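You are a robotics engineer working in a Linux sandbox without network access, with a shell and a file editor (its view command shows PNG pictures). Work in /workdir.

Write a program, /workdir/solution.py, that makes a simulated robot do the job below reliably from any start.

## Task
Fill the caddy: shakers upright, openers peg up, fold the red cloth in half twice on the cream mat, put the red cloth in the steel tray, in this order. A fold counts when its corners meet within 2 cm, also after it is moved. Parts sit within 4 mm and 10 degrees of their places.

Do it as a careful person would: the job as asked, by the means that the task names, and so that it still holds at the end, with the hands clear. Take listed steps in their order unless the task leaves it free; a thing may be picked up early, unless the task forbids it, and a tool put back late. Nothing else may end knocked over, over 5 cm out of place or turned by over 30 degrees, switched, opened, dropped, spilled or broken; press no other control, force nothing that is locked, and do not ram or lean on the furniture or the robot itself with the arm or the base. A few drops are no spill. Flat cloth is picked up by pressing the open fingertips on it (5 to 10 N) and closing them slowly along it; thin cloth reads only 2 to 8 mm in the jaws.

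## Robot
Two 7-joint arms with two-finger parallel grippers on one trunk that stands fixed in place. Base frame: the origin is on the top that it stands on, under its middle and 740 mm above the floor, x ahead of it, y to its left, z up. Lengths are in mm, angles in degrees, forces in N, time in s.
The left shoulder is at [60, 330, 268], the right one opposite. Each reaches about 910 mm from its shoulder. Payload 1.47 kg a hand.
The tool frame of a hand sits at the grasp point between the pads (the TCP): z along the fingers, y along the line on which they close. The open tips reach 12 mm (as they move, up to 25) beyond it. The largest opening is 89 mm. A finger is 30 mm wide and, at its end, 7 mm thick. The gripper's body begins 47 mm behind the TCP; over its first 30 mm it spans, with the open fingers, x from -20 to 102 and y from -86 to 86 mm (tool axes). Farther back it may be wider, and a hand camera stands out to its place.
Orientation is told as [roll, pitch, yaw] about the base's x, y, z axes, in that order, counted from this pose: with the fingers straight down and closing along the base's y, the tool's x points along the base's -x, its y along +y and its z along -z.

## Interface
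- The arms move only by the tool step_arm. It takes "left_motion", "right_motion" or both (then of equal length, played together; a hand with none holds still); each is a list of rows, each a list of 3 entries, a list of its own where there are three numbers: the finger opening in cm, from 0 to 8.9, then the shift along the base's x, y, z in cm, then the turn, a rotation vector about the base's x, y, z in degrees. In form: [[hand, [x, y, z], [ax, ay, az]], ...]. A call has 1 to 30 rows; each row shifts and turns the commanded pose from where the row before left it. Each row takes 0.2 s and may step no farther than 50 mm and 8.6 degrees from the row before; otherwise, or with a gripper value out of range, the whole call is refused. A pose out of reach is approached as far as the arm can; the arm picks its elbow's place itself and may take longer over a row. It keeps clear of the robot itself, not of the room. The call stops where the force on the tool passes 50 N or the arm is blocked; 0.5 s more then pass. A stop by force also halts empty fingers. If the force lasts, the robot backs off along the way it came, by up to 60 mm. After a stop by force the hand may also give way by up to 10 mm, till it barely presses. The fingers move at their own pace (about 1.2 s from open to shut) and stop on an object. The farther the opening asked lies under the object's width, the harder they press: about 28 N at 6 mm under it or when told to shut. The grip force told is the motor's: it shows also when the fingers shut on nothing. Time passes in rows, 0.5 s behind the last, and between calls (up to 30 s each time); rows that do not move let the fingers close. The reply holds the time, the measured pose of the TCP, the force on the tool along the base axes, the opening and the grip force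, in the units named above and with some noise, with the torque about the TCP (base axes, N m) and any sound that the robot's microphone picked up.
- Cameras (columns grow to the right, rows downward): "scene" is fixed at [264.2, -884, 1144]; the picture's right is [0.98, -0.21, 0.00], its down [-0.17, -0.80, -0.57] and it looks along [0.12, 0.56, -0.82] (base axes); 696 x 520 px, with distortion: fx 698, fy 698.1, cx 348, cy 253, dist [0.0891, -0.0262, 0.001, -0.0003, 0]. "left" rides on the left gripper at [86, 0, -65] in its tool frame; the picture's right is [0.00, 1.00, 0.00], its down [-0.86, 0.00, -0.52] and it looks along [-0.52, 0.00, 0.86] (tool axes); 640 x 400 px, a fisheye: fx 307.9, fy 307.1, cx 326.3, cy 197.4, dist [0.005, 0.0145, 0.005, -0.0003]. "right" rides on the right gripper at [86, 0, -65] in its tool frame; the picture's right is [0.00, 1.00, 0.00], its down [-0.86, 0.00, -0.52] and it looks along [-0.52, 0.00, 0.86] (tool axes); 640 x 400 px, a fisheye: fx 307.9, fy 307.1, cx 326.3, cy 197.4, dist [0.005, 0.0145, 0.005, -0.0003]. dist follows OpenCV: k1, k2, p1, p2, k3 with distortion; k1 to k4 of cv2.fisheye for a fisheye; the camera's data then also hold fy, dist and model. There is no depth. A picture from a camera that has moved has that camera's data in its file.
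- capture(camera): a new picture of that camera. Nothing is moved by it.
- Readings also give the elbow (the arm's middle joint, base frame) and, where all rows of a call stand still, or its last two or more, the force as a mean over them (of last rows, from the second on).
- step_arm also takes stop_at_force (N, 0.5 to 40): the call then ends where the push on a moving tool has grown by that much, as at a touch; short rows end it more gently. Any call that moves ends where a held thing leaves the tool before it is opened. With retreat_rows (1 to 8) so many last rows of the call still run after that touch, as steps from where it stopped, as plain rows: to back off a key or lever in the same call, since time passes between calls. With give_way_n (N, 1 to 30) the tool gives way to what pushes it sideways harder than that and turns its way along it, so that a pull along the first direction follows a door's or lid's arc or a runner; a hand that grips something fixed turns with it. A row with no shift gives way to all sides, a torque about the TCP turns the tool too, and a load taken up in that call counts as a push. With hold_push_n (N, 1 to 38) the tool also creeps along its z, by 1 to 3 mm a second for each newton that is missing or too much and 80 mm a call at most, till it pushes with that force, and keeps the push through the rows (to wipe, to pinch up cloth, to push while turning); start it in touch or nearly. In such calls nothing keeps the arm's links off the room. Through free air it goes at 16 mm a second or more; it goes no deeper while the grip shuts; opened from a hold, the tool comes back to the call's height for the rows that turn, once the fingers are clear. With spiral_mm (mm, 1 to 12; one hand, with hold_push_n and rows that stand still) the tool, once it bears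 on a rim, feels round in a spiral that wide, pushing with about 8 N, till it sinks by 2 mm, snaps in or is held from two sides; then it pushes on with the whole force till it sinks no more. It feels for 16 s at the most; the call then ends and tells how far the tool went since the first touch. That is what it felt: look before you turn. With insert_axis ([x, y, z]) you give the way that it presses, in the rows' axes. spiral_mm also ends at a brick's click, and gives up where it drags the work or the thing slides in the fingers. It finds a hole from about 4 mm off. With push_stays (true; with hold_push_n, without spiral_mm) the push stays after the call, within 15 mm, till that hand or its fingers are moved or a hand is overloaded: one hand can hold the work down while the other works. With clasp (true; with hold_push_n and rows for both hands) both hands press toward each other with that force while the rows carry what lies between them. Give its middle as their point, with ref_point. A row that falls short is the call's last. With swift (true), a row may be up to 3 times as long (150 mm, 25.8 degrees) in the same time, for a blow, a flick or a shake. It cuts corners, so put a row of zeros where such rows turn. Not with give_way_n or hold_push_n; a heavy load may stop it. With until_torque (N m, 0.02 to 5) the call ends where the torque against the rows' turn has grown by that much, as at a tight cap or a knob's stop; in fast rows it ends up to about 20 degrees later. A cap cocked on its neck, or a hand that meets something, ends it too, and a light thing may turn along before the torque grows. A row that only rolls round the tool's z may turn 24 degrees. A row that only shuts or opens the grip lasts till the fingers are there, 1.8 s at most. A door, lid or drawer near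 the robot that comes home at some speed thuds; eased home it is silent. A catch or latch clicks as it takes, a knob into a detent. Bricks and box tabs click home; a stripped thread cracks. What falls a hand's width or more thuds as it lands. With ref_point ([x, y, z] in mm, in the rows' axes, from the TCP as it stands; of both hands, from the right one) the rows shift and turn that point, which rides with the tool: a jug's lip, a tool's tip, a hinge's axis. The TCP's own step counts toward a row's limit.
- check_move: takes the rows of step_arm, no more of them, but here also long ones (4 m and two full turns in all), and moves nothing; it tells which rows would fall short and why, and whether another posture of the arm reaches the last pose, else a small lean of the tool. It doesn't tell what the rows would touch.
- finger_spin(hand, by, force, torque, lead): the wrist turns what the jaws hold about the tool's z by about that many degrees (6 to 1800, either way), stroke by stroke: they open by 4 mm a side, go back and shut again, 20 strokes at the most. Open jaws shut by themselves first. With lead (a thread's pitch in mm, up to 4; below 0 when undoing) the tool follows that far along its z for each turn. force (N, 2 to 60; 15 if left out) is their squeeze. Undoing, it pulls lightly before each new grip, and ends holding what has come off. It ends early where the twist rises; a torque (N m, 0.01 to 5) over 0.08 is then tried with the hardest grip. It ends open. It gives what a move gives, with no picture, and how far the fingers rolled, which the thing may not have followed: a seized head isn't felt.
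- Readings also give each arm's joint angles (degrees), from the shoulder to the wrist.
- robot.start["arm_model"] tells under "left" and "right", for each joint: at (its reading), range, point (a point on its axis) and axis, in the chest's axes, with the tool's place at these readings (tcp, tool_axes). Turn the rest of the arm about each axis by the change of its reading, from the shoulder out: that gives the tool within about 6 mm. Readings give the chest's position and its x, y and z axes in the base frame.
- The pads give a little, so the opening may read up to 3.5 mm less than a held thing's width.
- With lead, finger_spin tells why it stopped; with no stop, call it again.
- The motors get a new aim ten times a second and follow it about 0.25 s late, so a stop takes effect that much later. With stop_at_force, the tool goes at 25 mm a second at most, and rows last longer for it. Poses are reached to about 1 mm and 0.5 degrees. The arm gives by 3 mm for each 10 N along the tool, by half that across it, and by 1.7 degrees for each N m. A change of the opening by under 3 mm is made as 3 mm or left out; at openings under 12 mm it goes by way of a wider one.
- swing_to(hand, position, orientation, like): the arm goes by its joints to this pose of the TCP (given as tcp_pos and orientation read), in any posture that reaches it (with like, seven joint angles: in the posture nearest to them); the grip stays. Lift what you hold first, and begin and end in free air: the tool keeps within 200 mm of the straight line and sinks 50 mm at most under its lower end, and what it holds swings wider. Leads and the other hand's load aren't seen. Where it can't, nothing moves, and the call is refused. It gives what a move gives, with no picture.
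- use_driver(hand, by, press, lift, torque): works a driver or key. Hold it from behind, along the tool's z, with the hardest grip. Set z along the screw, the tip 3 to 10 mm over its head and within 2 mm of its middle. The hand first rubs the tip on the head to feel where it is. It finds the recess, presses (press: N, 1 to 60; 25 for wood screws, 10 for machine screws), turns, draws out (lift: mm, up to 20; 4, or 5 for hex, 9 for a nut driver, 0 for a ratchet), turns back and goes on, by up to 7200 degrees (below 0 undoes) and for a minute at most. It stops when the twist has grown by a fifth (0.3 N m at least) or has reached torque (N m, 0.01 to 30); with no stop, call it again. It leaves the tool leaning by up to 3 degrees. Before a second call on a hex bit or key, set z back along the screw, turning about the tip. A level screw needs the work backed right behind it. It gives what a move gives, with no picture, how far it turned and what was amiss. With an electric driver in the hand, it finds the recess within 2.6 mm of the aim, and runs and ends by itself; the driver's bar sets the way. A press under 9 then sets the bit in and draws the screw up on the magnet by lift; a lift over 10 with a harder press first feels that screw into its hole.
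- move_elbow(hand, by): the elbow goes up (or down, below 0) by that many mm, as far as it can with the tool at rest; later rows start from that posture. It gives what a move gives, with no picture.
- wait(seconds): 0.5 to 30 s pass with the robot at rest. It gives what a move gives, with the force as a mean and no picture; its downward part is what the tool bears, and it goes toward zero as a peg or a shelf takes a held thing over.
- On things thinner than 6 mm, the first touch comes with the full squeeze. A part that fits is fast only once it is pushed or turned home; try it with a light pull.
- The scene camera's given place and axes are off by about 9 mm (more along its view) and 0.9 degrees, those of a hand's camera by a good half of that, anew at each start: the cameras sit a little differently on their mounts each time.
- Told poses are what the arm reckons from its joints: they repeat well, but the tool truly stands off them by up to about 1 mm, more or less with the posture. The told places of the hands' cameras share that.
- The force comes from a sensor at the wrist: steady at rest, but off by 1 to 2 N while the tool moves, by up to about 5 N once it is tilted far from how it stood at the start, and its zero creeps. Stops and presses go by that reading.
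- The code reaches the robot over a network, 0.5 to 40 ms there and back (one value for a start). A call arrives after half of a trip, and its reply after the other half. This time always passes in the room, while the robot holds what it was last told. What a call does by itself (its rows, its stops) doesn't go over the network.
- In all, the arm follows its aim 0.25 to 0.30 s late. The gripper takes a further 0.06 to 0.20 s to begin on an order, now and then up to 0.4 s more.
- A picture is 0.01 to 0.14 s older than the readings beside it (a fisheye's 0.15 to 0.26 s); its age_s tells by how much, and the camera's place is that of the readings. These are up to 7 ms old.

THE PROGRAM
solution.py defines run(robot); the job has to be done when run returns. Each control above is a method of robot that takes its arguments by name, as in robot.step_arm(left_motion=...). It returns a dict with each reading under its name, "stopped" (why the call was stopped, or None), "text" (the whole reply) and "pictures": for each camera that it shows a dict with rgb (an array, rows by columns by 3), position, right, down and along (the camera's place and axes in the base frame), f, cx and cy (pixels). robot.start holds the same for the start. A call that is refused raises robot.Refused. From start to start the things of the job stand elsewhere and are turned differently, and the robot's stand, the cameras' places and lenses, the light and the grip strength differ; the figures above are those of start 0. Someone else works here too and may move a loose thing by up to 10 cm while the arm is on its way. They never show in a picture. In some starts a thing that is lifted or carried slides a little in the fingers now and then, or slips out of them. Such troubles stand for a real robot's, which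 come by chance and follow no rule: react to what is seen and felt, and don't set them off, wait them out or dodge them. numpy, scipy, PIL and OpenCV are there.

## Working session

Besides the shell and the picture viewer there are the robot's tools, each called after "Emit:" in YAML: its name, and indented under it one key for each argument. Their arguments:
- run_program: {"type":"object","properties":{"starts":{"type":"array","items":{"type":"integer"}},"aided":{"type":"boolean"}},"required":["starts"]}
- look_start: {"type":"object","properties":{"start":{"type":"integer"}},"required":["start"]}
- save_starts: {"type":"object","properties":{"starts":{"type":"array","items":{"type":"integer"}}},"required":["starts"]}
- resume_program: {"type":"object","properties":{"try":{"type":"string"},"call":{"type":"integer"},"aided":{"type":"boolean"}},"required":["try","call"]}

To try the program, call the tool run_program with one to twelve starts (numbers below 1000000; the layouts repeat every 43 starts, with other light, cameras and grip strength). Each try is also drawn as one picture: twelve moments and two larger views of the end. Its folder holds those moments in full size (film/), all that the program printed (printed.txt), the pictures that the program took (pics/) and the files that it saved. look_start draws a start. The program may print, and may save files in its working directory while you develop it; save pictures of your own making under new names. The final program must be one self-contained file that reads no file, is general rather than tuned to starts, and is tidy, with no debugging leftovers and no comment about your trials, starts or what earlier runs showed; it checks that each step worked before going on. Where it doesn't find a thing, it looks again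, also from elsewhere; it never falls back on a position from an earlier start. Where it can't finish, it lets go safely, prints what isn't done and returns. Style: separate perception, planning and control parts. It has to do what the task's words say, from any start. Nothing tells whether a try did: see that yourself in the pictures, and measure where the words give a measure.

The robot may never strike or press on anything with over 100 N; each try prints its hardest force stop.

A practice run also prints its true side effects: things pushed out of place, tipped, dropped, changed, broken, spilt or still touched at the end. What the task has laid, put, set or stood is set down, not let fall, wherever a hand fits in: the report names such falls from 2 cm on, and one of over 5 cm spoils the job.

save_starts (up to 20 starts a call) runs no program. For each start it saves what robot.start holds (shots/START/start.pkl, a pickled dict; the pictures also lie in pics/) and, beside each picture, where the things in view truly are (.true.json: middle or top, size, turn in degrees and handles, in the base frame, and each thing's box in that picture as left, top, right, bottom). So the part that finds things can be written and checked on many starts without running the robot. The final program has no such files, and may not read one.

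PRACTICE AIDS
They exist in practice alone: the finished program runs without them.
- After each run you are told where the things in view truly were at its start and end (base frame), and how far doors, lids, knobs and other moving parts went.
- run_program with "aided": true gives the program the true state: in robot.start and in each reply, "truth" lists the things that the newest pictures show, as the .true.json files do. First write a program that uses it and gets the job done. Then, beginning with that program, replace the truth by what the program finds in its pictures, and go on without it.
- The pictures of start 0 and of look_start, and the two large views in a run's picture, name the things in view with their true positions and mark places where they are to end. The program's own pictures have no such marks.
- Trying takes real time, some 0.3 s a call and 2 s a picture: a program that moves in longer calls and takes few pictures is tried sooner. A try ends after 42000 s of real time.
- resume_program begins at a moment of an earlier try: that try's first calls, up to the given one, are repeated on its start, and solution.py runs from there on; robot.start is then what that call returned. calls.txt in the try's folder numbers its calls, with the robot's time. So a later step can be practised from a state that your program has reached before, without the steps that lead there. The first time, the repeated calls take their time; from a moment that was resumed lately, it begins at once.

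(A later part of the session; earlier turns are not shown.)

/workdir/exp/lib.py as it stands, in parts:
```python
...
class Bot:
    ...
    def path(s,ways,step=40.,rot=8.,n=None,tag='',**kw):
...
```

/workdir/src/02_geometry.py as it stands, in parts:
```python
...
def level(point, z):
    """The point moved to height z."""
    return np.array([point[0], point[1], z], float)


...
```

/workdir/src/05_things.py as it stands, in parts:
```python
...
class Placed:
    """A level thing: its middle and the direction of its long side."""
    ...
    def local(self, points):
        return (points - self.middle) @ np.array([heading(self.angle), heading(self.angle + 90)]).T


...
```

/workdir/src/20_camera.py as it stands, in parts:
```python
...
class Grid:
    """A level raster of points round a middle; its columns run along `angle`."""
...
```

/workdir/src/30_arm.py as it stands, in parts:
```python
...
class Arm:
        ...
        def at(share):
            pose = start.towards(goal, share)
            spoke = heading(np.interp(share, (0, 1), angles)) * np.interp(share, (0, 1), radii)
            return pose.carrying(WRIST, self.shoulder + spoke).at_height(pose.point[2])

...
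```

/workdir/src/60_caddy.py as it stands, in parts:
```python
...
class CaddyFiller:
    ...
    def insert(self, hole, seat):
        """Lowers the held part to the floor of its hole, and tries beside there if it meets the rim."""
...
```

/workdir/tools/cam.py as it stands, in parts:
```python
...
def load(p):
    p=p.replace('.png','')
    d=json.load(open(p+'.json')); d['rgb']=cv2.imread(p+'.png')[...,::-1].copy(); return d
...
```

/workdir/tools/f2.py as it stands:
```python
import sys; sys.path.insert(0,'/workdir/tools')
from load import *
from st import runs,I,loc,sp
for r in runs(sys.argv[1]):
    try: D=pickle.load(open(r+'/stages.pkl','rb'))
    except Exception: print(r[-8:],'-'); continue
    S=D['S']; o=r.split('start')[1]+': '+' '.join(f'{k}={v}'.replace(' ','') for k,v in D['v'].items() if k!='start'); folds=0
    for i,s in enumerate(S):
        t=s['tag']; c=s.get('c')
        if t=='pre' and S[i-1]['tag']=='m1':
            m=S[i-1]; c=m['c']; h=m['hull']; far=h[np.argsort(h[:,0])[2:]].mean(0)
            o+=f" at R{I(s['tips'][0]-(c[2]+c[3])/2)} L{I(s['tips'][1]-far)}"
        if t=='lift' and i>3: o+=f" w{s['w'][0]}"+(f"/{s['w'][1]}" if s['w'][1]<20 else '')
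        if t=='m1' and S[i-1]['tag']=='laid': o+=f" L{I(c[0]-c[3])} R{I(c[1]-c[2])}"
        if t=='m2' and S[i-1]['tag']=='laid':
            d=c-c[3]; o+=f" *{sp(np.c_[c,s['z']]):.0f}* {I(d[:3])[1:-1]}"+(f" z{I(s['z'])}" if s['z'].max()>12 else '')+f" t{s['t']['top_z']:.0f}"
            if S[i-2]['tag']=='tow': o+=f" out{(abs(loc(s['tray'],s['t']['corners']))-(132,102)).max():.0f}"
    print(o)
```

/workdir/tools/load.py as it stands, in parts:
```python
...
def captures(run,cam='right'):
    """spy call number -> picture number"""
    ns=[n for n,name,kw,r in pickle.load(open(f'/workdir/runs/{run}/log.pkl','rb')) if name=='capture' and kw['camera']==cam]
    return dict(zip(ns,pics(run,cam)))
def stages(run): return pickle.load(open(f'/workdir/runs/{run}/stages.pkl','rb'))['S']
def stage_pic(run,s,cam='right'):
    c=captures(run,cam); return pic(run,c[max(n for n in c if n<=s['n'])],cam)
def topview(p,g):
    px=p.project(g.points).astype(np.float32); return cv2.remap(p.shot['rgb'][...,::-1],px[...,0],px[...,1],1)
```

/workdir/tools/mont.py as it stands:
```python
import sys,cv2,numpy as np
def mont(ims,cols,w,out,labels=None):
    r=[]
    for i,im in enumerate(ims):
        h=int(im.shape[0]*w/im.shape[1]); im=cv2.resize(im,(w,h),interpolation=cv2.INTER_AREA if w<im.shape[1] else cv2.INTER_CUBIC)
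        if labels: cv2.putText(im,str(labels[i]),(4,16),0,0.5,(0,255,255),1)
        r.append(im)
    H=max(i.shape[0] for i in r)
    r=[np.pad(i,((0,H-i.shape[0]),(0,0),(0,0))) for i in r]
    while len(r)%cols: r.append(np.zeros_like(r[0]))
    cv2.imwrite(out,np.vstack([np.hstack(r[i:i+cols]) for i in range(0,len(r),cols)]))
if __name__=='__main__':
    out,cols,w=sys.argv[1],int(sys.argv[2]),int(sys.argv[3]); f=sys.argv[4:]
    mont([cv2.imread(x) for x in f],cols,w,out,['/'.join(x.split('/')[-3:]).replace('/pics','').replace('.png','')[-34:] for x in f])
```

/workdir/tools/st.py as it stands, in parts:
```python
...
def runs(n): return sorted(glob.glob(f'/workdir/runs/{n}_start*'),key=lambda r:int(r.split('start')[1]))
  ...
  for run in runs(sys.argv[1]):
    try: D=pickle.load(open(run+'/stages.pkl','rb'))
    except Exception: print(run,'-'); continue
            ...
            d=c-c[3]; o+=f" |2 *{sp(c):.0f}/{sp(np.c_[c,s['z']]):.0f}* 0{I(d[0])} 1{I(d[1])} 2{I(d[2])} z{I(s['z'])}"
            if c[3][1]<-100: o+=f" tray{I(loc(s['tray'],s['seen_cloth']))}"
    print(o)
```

```bash
cd /workdir; python3 tools/f2.py 023 2>&1 | cut -c1-230; python3 - <<'E'
import sys; sys.path.insert(0,'/workdir/tools')
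from load import *
for s in (2,4,12):
    S=stages(f'024_start{s}')
    for x in S:
        if 'c' in x and S.index(x)>4: print(s,x['tag'],x['w'],(x['c']-x['c'][3]).round().astype(int).tolist()[:3],x['z'].round().tolist(),'tips',(x['tips'][0]-x['c'][3]).round())
E
```

```text
0:  L[-10,2] R[-5,3] at R[13,-129] L[-19,-127] w7.6/2.5 *23* [-10,2],[-5,1],[5,-8] z[7,13,22,5] t23 w4.0 *24* [-7,3],[-3,0],[6,-11] z[7,13,22,5] t25 out-6
1: ir=30 sp=(0,3) TOW_HEIGHT=60.0 L[-9,3] R[-5,3] at R[23,-128] L[-18,-129] w7.6/2.3 *19* [-9,4],[-9,4],[0,-4] z[6,14,21,5] t24 w4.8 *15* [-9,4],[-9,6],[1,-2] z[7,12,17,5] t46 out11
2: ir=45 sp=(0,10) TOW_WAY=((-85.0,20.0),(-72.0,-90.0)) L[-10,3] R[-2,2]
3: ir=45 sp=(5,5) HEM_LEAN=30.0 TOW_WAY=((-85.0,20.0),(-72.0,-90.0)) TOW_HEIGHT=60.0 L[-9,3] R[-4,4] at R[35,-132] L[-22,-133] w2.4/2.0 *63* [-16,-3],[-8,-40],[0,-62] z[5,12,13,5] t24
4: ir=60 sp=(8,8) L[-11,4] R[-6,3] at R[48,-132] L[-22,-133] w2.3/2.9 *185* [-14,-3],[-4,-8],[94,-152] z[5,11,14,5] t40 w3.6 *166* [-10,3],[-4,-5],[40,-155] z[6,11,23,5] t33 out1
5: ir=60 sp=(4,14) TOW_HEIGHT=60.0 L[-9,4] R[-4,3] at R[51,-130] L[-19,-127] w2.1/2.4 *233* [-11,6],[5,-1],[140,-172] z[6,27,5,5] t39
7: ir=95 single=1 HEM_LEAN=35.0 TOW_HEIGHT=60.0 L[-11,3] R[-4,2]
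8: ir=80 single=1 L[-5,4] R[-4,4] at R[70,-134] L[-285,259] w2.3 *246* [-5,4],[-1,0],[-28,-241] t38
9: ir=70 sp=(10,12) TOW_WAY=((-85.0,20.0),(-72.0,-90.0)) L[-10,4] R[-3,3] at R[62,-135] L[-22,-133] w2.0/2.3 *211* [-29,-19],[20,17],[87,-183] t38
11: ir=95 single=1 TOW_WAY=((-85.0,20.0),(-72.0,-90.0)) L[-10,3] R[-3,2]
13: ir=70 sp=(10,12) HEM_BRUSH=14.0 TOW_HEIGHT=80.0 L[-11,4] R[-6,3] at R[59,-132] L[-22,-128] w2.0/2.0 *238* [-25,-6],[-22,-5],[130,-187] z[5,18,5,5] t37
14: ir=80 sp=(12,14) TOW_WAY=((-85.0,20.0),(-72.0,-90.0)) TOW_HEIGHT=60.0 L[-10,2] R[-3,3]
2 pre [47.6, 47.6] [[-11, 2], [-15, -281], [-11, -282]] [6.0, 7.0, 5.0, 5.0] tips [  13. -272.]
2 lift [6.0, 2.4] [[-11, 2], [-8, -244], [-2, -243]] [6.0, 34.0, 27.0, 5.0] tips [  17. -242.]
2 top [6.0, 2.4] [[-11, 2], [-7, -77], [-1, -78]] [6.0, 81.0, 75.0, 5.0] tips [ 18. -76.]
2 laid [6.0, 2.4] [[-10, 3], [-11, -38], [-6, -40]] [6.0, 19.0, 14.0, 5.0] tips [ 13. -37.]
2 m2a [25.2, 24.5] [[-10, 4], [-10, -3], [-2, -11]] [6.0, 22.0, 26.0, 5.0] tips [12. -1.]
2 sm [34.0, 24.5] [[-10, 3], [-8, 0], [-1, -14]] [7.0, 10.0, 16.0, 5.0] tips [ 13. -14.]
2 m2 [33.7, 24.5] [[-10, 3], [-9, 0], [-1, -12]] [6.0, 13.0, 22.0, 5.0] tips [  74. -133.]
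2 pre [49.6, 24.5] [[-10, 3], [-9, 0], [-1, -12]] [6.0, 13.0, 22.0, 5.0] tips [ 138. -149.]
2 lift [6.8, 24.5] [[-11, 3], [-10, 0], [0, -14]] [6.0, 13.0, 25.0, 5.0] tips [ 121. -132.]
2 tow [6.5, 24.5] [[-5, 8], [-8, 4], [-6, -10]] [7.0, 13.0, 21.0, 5.0] tips [  12. -179.]
2 laid [6.0, 24.5] [[-9, 1], [-8, -3], [3, -12]] [7.0, 13.0, 21.0, 5.0] tips [ 145. -105.]
2 m2 [24.8, 24.5] [[-9, 1], [-8, -3], [3, -12]] [7.0, 13.0, 21.0, 5.0] tips [  61. -110.]
4 pre [48.0, 47.6] [[-11, 2], [-15, -281], [-11, -282]] [6.0, 8.0, 5.0, 5.0] tips [   8. -272.]
4 lift [6.0, 2.3] [[-10, 3], [-3, -236], [3, -237]] [6.0, 38.0, 29.0, 5.0] tips [  16. -239.]
4 top [6.0, 2.3] [[-9, 4], [-1, -68], [6, -70]] [6.0, 80.0, 73.0, 5.0] tips [ 18. -69.]
4 laid [6.0, 2.3] [[-11, 4], [-4, -28], [4, -30]] [6.0, 21.0, 14.0, 5.0] tips [ 16. -28.]
4 m2a [24.8, 25.6] [[-11, 4], [-6, 6], [6, 2]] [6.0, 20.0, 22.0, 5.0] tips [16. 10.]
4 sm [46.0, 25.6] [[-10, 3], [-9, 13], [5, 6]] [7.0, 8.0, 7.0, 5.0] tips [ 11. -26.]
4 m2 [46.0, 25.6] [[-10, 3], [-10, 11], [5, 5]] [6.0, 14.0, 14.0, 5.0] tips [  70. -123.]
12 pre [47.6, 47.6] [[-11, 3], [-17, -280], [-15, -282]] [6.0, 8.0, 5.0, 5.0] tips [   5. -270.]
12 lift [4.8, 2.4] [[-11, 2], [-7, -237], [-4, -236]] [6.0, 38.0, 31.0, 5.0] tips [  10. -239.]
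12 top [4.8, 2.4] [[-11, 4], [-4, -66], [-1, -68]] [6.0, 85.0, 78.0, 5.0] tips [ 13. -67.]
12 laid [4.8, 2.4] [[-11, 4], [0, -20], [3, -21]] [5.0, 23.0, 16.0, 6.0] tips [ 17. -20.]
12 m2a [24.8, 25.2] [[-12, 1], [-3, 14], [16, 12]] [6.0, 20.0, 21.0, 5.0] tips [26. 20.]
12 sm [35.6, 25.2] [[-12, 1], [-5, 18], [13, 18]] [7.0, 7.0, 8.0, 5.0] tips [21. -2.]
12 m2 [35.2, 25.2] [[-11, 1], [-4, 18], [14, 17]] [7.0, 14.0, 15.0, 5.0] tips [  80. -111.]
```

```bash
cd /workdir; sed -n 1,22p exp/old4_fold.py; sed -n '/^def hem_stroke/,/^def packet_of/p;/^def plan_second/,/^def plan_tow/p' exp/old4_fold.py; grep -n "^def " exp/old4_fold.py; sed -n '/def fold_across\|def second\|def fold_second/,/def find_tray/p' exp/old4_cloth.py; grep -n "def " exp/old4_cloth.py; grep -n -i "smooth" exp/old4_*.py
```

```text
# ---------------------------------------------------------------- planning: the cloth

SIDES = ("right", "left")
READY = 180.0            # height of the TCP at which a hand gets ready
CLOTH_HOVER = 120.0
LET_GO = 25.0            # the opening at which the fingers leave the cloth
ELBOW_LEANS = (0, 15, -15, 30, -30, 45, -45, -55)
PACKET = np.array(CLOTH_SIZE) / 2           # the size of the cloth when folded twice
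# Where the first crease may come to lie, from the mat's middle.
CREASE_ALONG = (120.0, 90.0, 150.0, 180.0, 60.0)
CREASE_ACROSS = 10.0
CREASE_INSETS = {"right": 15.0, "left": 28.0}
CREASE_LEADS = {"right": -1.5, "left": 5.0}  # of the pinches ahead of the line that halves the cloth
HEM_INSETS = {"right": 30.0, "left": 171.0}
HEM_SKEWS = {"right": 15.0, "left": 0.0}     # of the sweeps, from across the hem toward along it
HEM_HELD = 25.0          # how much of the hem the fingers take in
HEM_BACK = 2.0
HEM_MIRROR = 1.0
# Where room is short, the wrists lean apart and back, by so many degrees.
HEM_LEANS = {"right": ((0, 0), (12, 0)), "left": ((0, 0), (12, 12), (14, 22))}
def hem_strokes(side, cloth):
    """Strokes for the second fold. Both hands sweep up the hem on the right and bring it over
    in an arc to the hem on the left."""
    near, far, _, opposite = cloth.corners
    course, width, skew = bearing(opposite - near), np.linalg.norm(opposite - near), HEM_SKEWS[side]
    ahead, edge = heading(course), near + unit(far - near) * HEM_INSETS[side]
    yaw, radius = course + (90 if side == "left" else -90), 0.89 * (PACKET[1] - 30)
    start = edge_start(edge + (ahead - heading(course - skew)) * HEM_PINCH.depth, course - skew, yaw - skew, HEM_PINCH, 11.0)
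    edge = edge - unit(far - near) * HEM_BACK
    for spread, back in HEM_LEANS[side]:
        def tips(along, height, lean):
            return tips_at(edge + ahead * along, height, yaw + np.interp(along - width / 2, (-radius, radius), (-skew, skew * HEM_MIRROR)),
                           ahead * (lean - back * along / width) - heading(yaw) * spread * min(height / 80, 1))

        arc = [tips(width / 2 - radius * np.cos(np.radians(angle)), 8 + radius * np.sin(np.radians(angle)),
                    max(angle - 60, 0) / 75 * HEM_LEAN) for angle in (35, 60, 90, 115, 135)]
        yield Stroke(start, heading(course - skew), ahead * 6 + UP * 27, arc,
                     lay=[tips(width - HEM_HELD - 8, 34, HEM_LEAN), tips(width - HEM_HELD, 15, HEM_LEAN)],
                     leave=[tips(width + 12, HEM_BRUSH, 0), tips(width + 12, CLOTH_HOVER, 0)])


def packet_of(cloth):
def plan_second_fold(arms, room, cloth):
    return plan_hands(arms, room, lambda side: hem_strokes(side, cloth))


def plan_first_fold(arms, room, cloth):
    """The strokes of a first fold that leaves room for the second, or None; and the middle of the folded cloth."""
    best, least = (None, None), np.inf
    for along in CREASE_ALONG:
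        goal = Placed(room.mat.at(along, CREASE_ACROSS), room.mat.angle)
        folded = Cloth(replace(goal, middle=goal.at(-PACKET[0] / 2)).corners((PACKET[0], CLOTH_SIZE[1])))
        strokes, cost = plan_hands(arms, room, lambda side: crease_strokes(side, cloth, goal))
        if cost < least and (cost := cost + plan_second_fold(arms, room, folded)[1]) < least:
            best, least = (strokes, folded.middle), cost
        if least < 4.5:
            break
    return best


def plan_tow(arm, room, cloth):
64:def tips_at(place, height, yaw, lean=np.zeros(3)):
72:def edge_start(edge, course, yaw, pinch, height, lean=np.zeros(3)):
78:def crease_strokes(side, cloth, goal):
94:def hem_strokes(side, cloth):
115:def packet_of(cloth):
121:def trailing(packet, place):
127:def entering(packet, tray):
138:def overhang(packet, tray):
144:def berthing(packet, tray):
152:def towing(arm, packet, height=None, beyond=0.0):
161:def berthed(stroke, arm, packet, tray):
168:def tow_stroke(arm, cloth, tray):
176:def postures_along(arm, joints, poses):
189:def rehearse(arm, room, stroke, elbow_lean, aside):
211:def apart(balls, others):
216:def plan_hands(arms, room, strokes_for):
234:def plan_second_fold(arms, room, cloth):
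238:def plan_first_fold(arms, room, cloth):
252:def plan_tow(arm, room, cloth):
    def second_fold(self):
        strokes, _ = plan_second_fold(self.rig.arms, self.room, self.cloth)
        self.take(strokes, HEM_PINCH, (0,))
        self.move(strokes, lambda stroke: stroke.carry, 28.0, still=1)
        shift = cloth_shift(self.scout.look(), self.cloth, (3,))
        self.note("top", shift=shift)
        self.near = (self.cloth.middle + self.cloth.corners[2:].mean(axis=0)) / 2
        self.lay({side: stroke.aimed(0.0 if shift is None else shift) for side, stroke in strokes.items()})

    def find_tray(self):
21:    def __init__(self, rig, scout):
27:    def measure(self, folds):
38:    def repeat(self, step, folds, done, what):
54:    def fold_twice(self):
59:    def put_in_tray(self):
62:    def in_tray(self):
65:    def move(self, strokes, path_of, step, still=0):
68:    def take(self, strokes, pinch, corners):
89:    def lay(self, strokes):
97:    def let_go(self):
106:    def withdraw(self):
117:    def first_fold(self):
124:    def second_fold(self):
133:    def find_tray(self):
138:    def tow(self):
153:    def note(self, tag, **values):
exp/old4_r3.py:23:        if SMOOTH is None: return
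exp/old4_r3.py:25:        so,g,depth,force,inset=SMOOTH; rig=self.rig
exp/old4_r3.py:37:SMOOTH=None
```

```bash
cd /workdir; python3 - <<'E'
import sys; sys.path.insert(0,'/workdir/tools')
from load import *
from st import runs
for r in runs('024')+runs('023'):
    S=pickle.load(open(r+'/stages.pkl','rb'))['S']
    t=[x for x in S if x['tag']=='top' and 'shift' in x]
    if not t: continue
    t=t[0]; i=S.index(t); m=[x for x in S[:i] if x['tag']=='m1'][-1]; mat=Placed(**m['mat']); seen=mat.local(m['seen_cloth']); l=S[i+1]
    sh=None if t['shift'] is None else (mat.local(mat.middle+t['shift'])).round(1)
    print(r[-11:],'seen3-c0',(seen[3]-m['c'][0]).round(1),'seen0-c2',(seen[0]-m['c'][2]).round(1),'c3 moved',(t['c'][3]-m['c'][3]).round(1),(l['c'][3]-m['c'][3]).round(1),'shift',sh,'tips-c3',(l['tips'][0]-l['c'][3]).round())
E
sed -n '/^def find_cloth_corner/,/^def stripes_angle/p' src/25_find.py; sed -n 22,62p exp/old4_fold.py | grep -n "HEM\|aimed" ; sed -n '/def aimed/,+6p' exp/old4_fold.py
```

```text
/024_start0 seen3-c0 [ 0.9 -2.2] seen0-c2 [ -4.7 -19.9] c3 moved [1. 1.] [2. 6.] shift [-6.9  2.7] tips-c3 [-67.  13.]
/024_start1 seen3-c0 [ 1.7 -0.2] seen0-c2 [ 0.7 -1.3] c3 moved [10.   5.9] [11.   6.9] shift [ 9.9 13.6] tips-c3 [ 21. -19.]
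/024_start2 seen3-c0 [-0.6 -0.3] seen0-c2 [-5.7 -0.5] c3 moved [-3.  3.] [-1. 14.] shift [-3.9  2.4] tips-c3 [ 13. -37.]
/024_start3 seen3-c0 [-0.9 -0.8] seen0-c2 [-5.7 -0.6] c3 moved [-12.   2.] [-19.   2.] shift [-12.7   5.1] tips-c3 [ 30. -22.]
/024_start4 seen3-c0 [0.9 0.2] seen0-c2 [-4.3  0.7] c3 moved [-0.7 -2.1] [ 0.7 -0.7] shift [-1.3 -2.8] tips-c3 [ 16. -28.]
/024_start5 seen3-c0 [2.2 0.5] seen0-c2 [-15.3 -12.7] c3 moved [-3.  1.] [-2.  4.] shift [-8.8  6. ] tips-c3 [-81. -13.]
/024_start9 seen3-c0 [2.  0.2] seen0-c2 [-2.5  2.6] c3 moved [-2.1 -2.1] [-3.5 -4.9] shift [-2.4  0.2] tips-c3 [ 21. -14.]
024_start12 seen3-c0 [-1.5 -0.2] seen0-c2 [-3.8  1.3] c3 moved [ 0.7 -3.5] [-1.4 -7.1] shift [ 0.7 -2.1] tips-c3 [ 17. -20.]
024_start13 seen3-c0 [1.3 2.8] seen0-c2 [1.7 4.6] c3 moved [-3.5  0.7] [-3.5  0.7] shift [-5.1 -0.5] tips-c3 [ 21. -21.]
024_start14 seen3-c0 [-1.   0.7] seen0-c2 [-2.7  0.8] c3 moved [-1. -3.] [0. 2.] shift [-1.7  2.6] tips-c3 [ 15. -22.]
024_start23 seen3-c0 [ 2.5 -0.1] seen0-c2 [2.9 4.1] c3 moved [-4.2  7.1] [-7.1 18.4] shift [-5.2 13.4] tips-c3 [ 29. -28.]
/023_start0 seen3-c0 [1. 1.] seen0-c2 [-3.7  1.1] c3 moved [-10.   1.] [-11.  10.] shift [-9.2  1.8] tips-c3 [ 13. -37.]
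/023_start1 seen3-c0 [ 0.9 -0.2] seen0-c2 [-2.9  0.1] c3 moved [-5.  3.] [-4.9  9. ] shift [-4.7  5.2] tips-c3 [ 22. -34.]
/023_start3 seen3-c0 [-1.4 -0.5] seen0-c2 [-5.3  0.5] c3 moved [-11.  -5.] [-10.   0.] shift [-18.  -11.8] tips-c3 [ 26. -42.]
/023_start4 seen3-c0 [2.2 0.2] seen0-c2 [-6.7  1.8] c3 moved [-2.8 -5.7] [-9.2 -9.2] shift [ -9.  -12.1] tips-c3 [ 51. -34.]
/023_start5 seen3-c0 [1.  2.1] seen0-c2 [0.8 2.7] c3 moved [-11.  -6.] [-14.   -5.9] shift [-13.4  -6.4] tips-c3 [ 53. -29.]
/023_start8 seen3-c0 [-0.5  0.7] seen0-c2 [-2.6  2.3] c3 moved [0. 0.] [0. 0.] shift [-0.1 -0.8] tips-c3 [ 74. -33.]
/023_start9 seen3-c0 [ 1.4 -0.9] seen0-c2 [-1.5  1. ] c3 moved [-4.2  2.8] [-8.5  5.7] shift None tips-c3 [ 69. -38.]
023_start13 seen3-c0 [2.  1.8] seen0-c2 [0.1 2.9] c3 moved [-0.7 -2.1] [ 0.7 -0.7] shift [-17.1  -9.2] tips-c3 [ 43. -40.]
def find_cloth_corner(picture, near, direction):
    """The cloth's corner that points in a direction, if it is in view near a place; else None."""
    grid = Grid(near, (130, 130), 1.0, direction - 45)
    points = grid.points[cloth_mask([picture], grid)]
    if len(points) < 1500:
        return None
    corner = outermost(points, direction)
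    in_view = np.isfinite(picture.share(["cloth"], ring(corner, 10.0, 8))).all()
    return corner if in_view and np.linalg.norm(corner - near) < 35 else None


def cloth_shift(picture, cloth, corners):
    """How far these corners of the cloth lie from where they were; None if the picture shows none of them near there."""
    course = bearing(cloth.corners[1] - cloth.corners[0])
    seen = {k: find_cloth_corner(picture, cloth.corners[k], course - 135 + 90 * k) for k in corners}
    shifts = [corner - cloth.corners[k] for k, corner in seen.items() if corner is not None]
    return np.mean(shifts, axis=0) if shifts else None


def cloth_reach(picture, place, direction):
    """How far the cloth's edge lies beyond a place near it; None if the picture does not show it."""
    grid = Grid(place, (36, 44), 0.5, direction)
    share = picture.share(["cloth"], grid.points)
    plain = np.isfinite(share).all(axis=1) & (share[:, :12] > 0.5).all(axis=1) & (share[:, -1] < 0.5)
    return np.percentile((share[plain] > 0.5).sum(axis=1), 60) * grid.pitch - 18 if plain.sum() > 15 else None


def stripes_angle(picture, near, angle):
1:HEM_LEANS = {"right": ((0, 0), (12, 0)), "left": ((0, 0), (12, 12), (14, 22))}
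2:HEM_LEAN = 15.0
3:HEM_BRUSH = 18.0
21:HEM_PINCH = Pinch(48.0, 6.0, 36.0, 4.0)
37:    def aimed(self, shift):
    def aimed(self, shift):
        """The stroke with the place where it lays the cloth shifted."""
        return replace(self, lay=[pose.moved(shift) for pose in self.lay],
                       leave=[pose.moved(shift) for pose in self.leave])


def tips_at(place, height, yaw, lean=np.zeros(3)):
```

```bash
cd /workdir; python3 - <<'E'
import sys; sys.path.insert(0,'/workdir/tools')
from load import *
from mont import mont
ims=[];lab=[]
for run in ('023_start0','023_start1','024_start2','024_start4','024_start12'):
    S=stages(run); i=[k for k,x in enumerate(S) if x['tag']=='top' and 'shift' in x][0]
    c=captures(run)
    for s in S[i:i+2]:
        ims.append(cv2.imread(f"runs/{run}/pics/{c[max(n for n in c if n<=s['n'])]:03d}_right.png")); lab.append(run+s['tag'])
    m=[x for x in S if x['tag']=='m2'][0]; mat=Placed(**m['mat']); g=Grid(level(mat.at(*(m['c'][3]+(90,-70))),10),(300,188),0.5,mat.angle)
    v=topview(stage_pic(run,m),g); ims.append(np.ascontiguousarray(v if v.shape[1]>v.shape[0] else np.rot90(v))); lab.append('m2')
mont(ims,3,420,'view/a.png',lab)
E
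```

```text
(no output)
```

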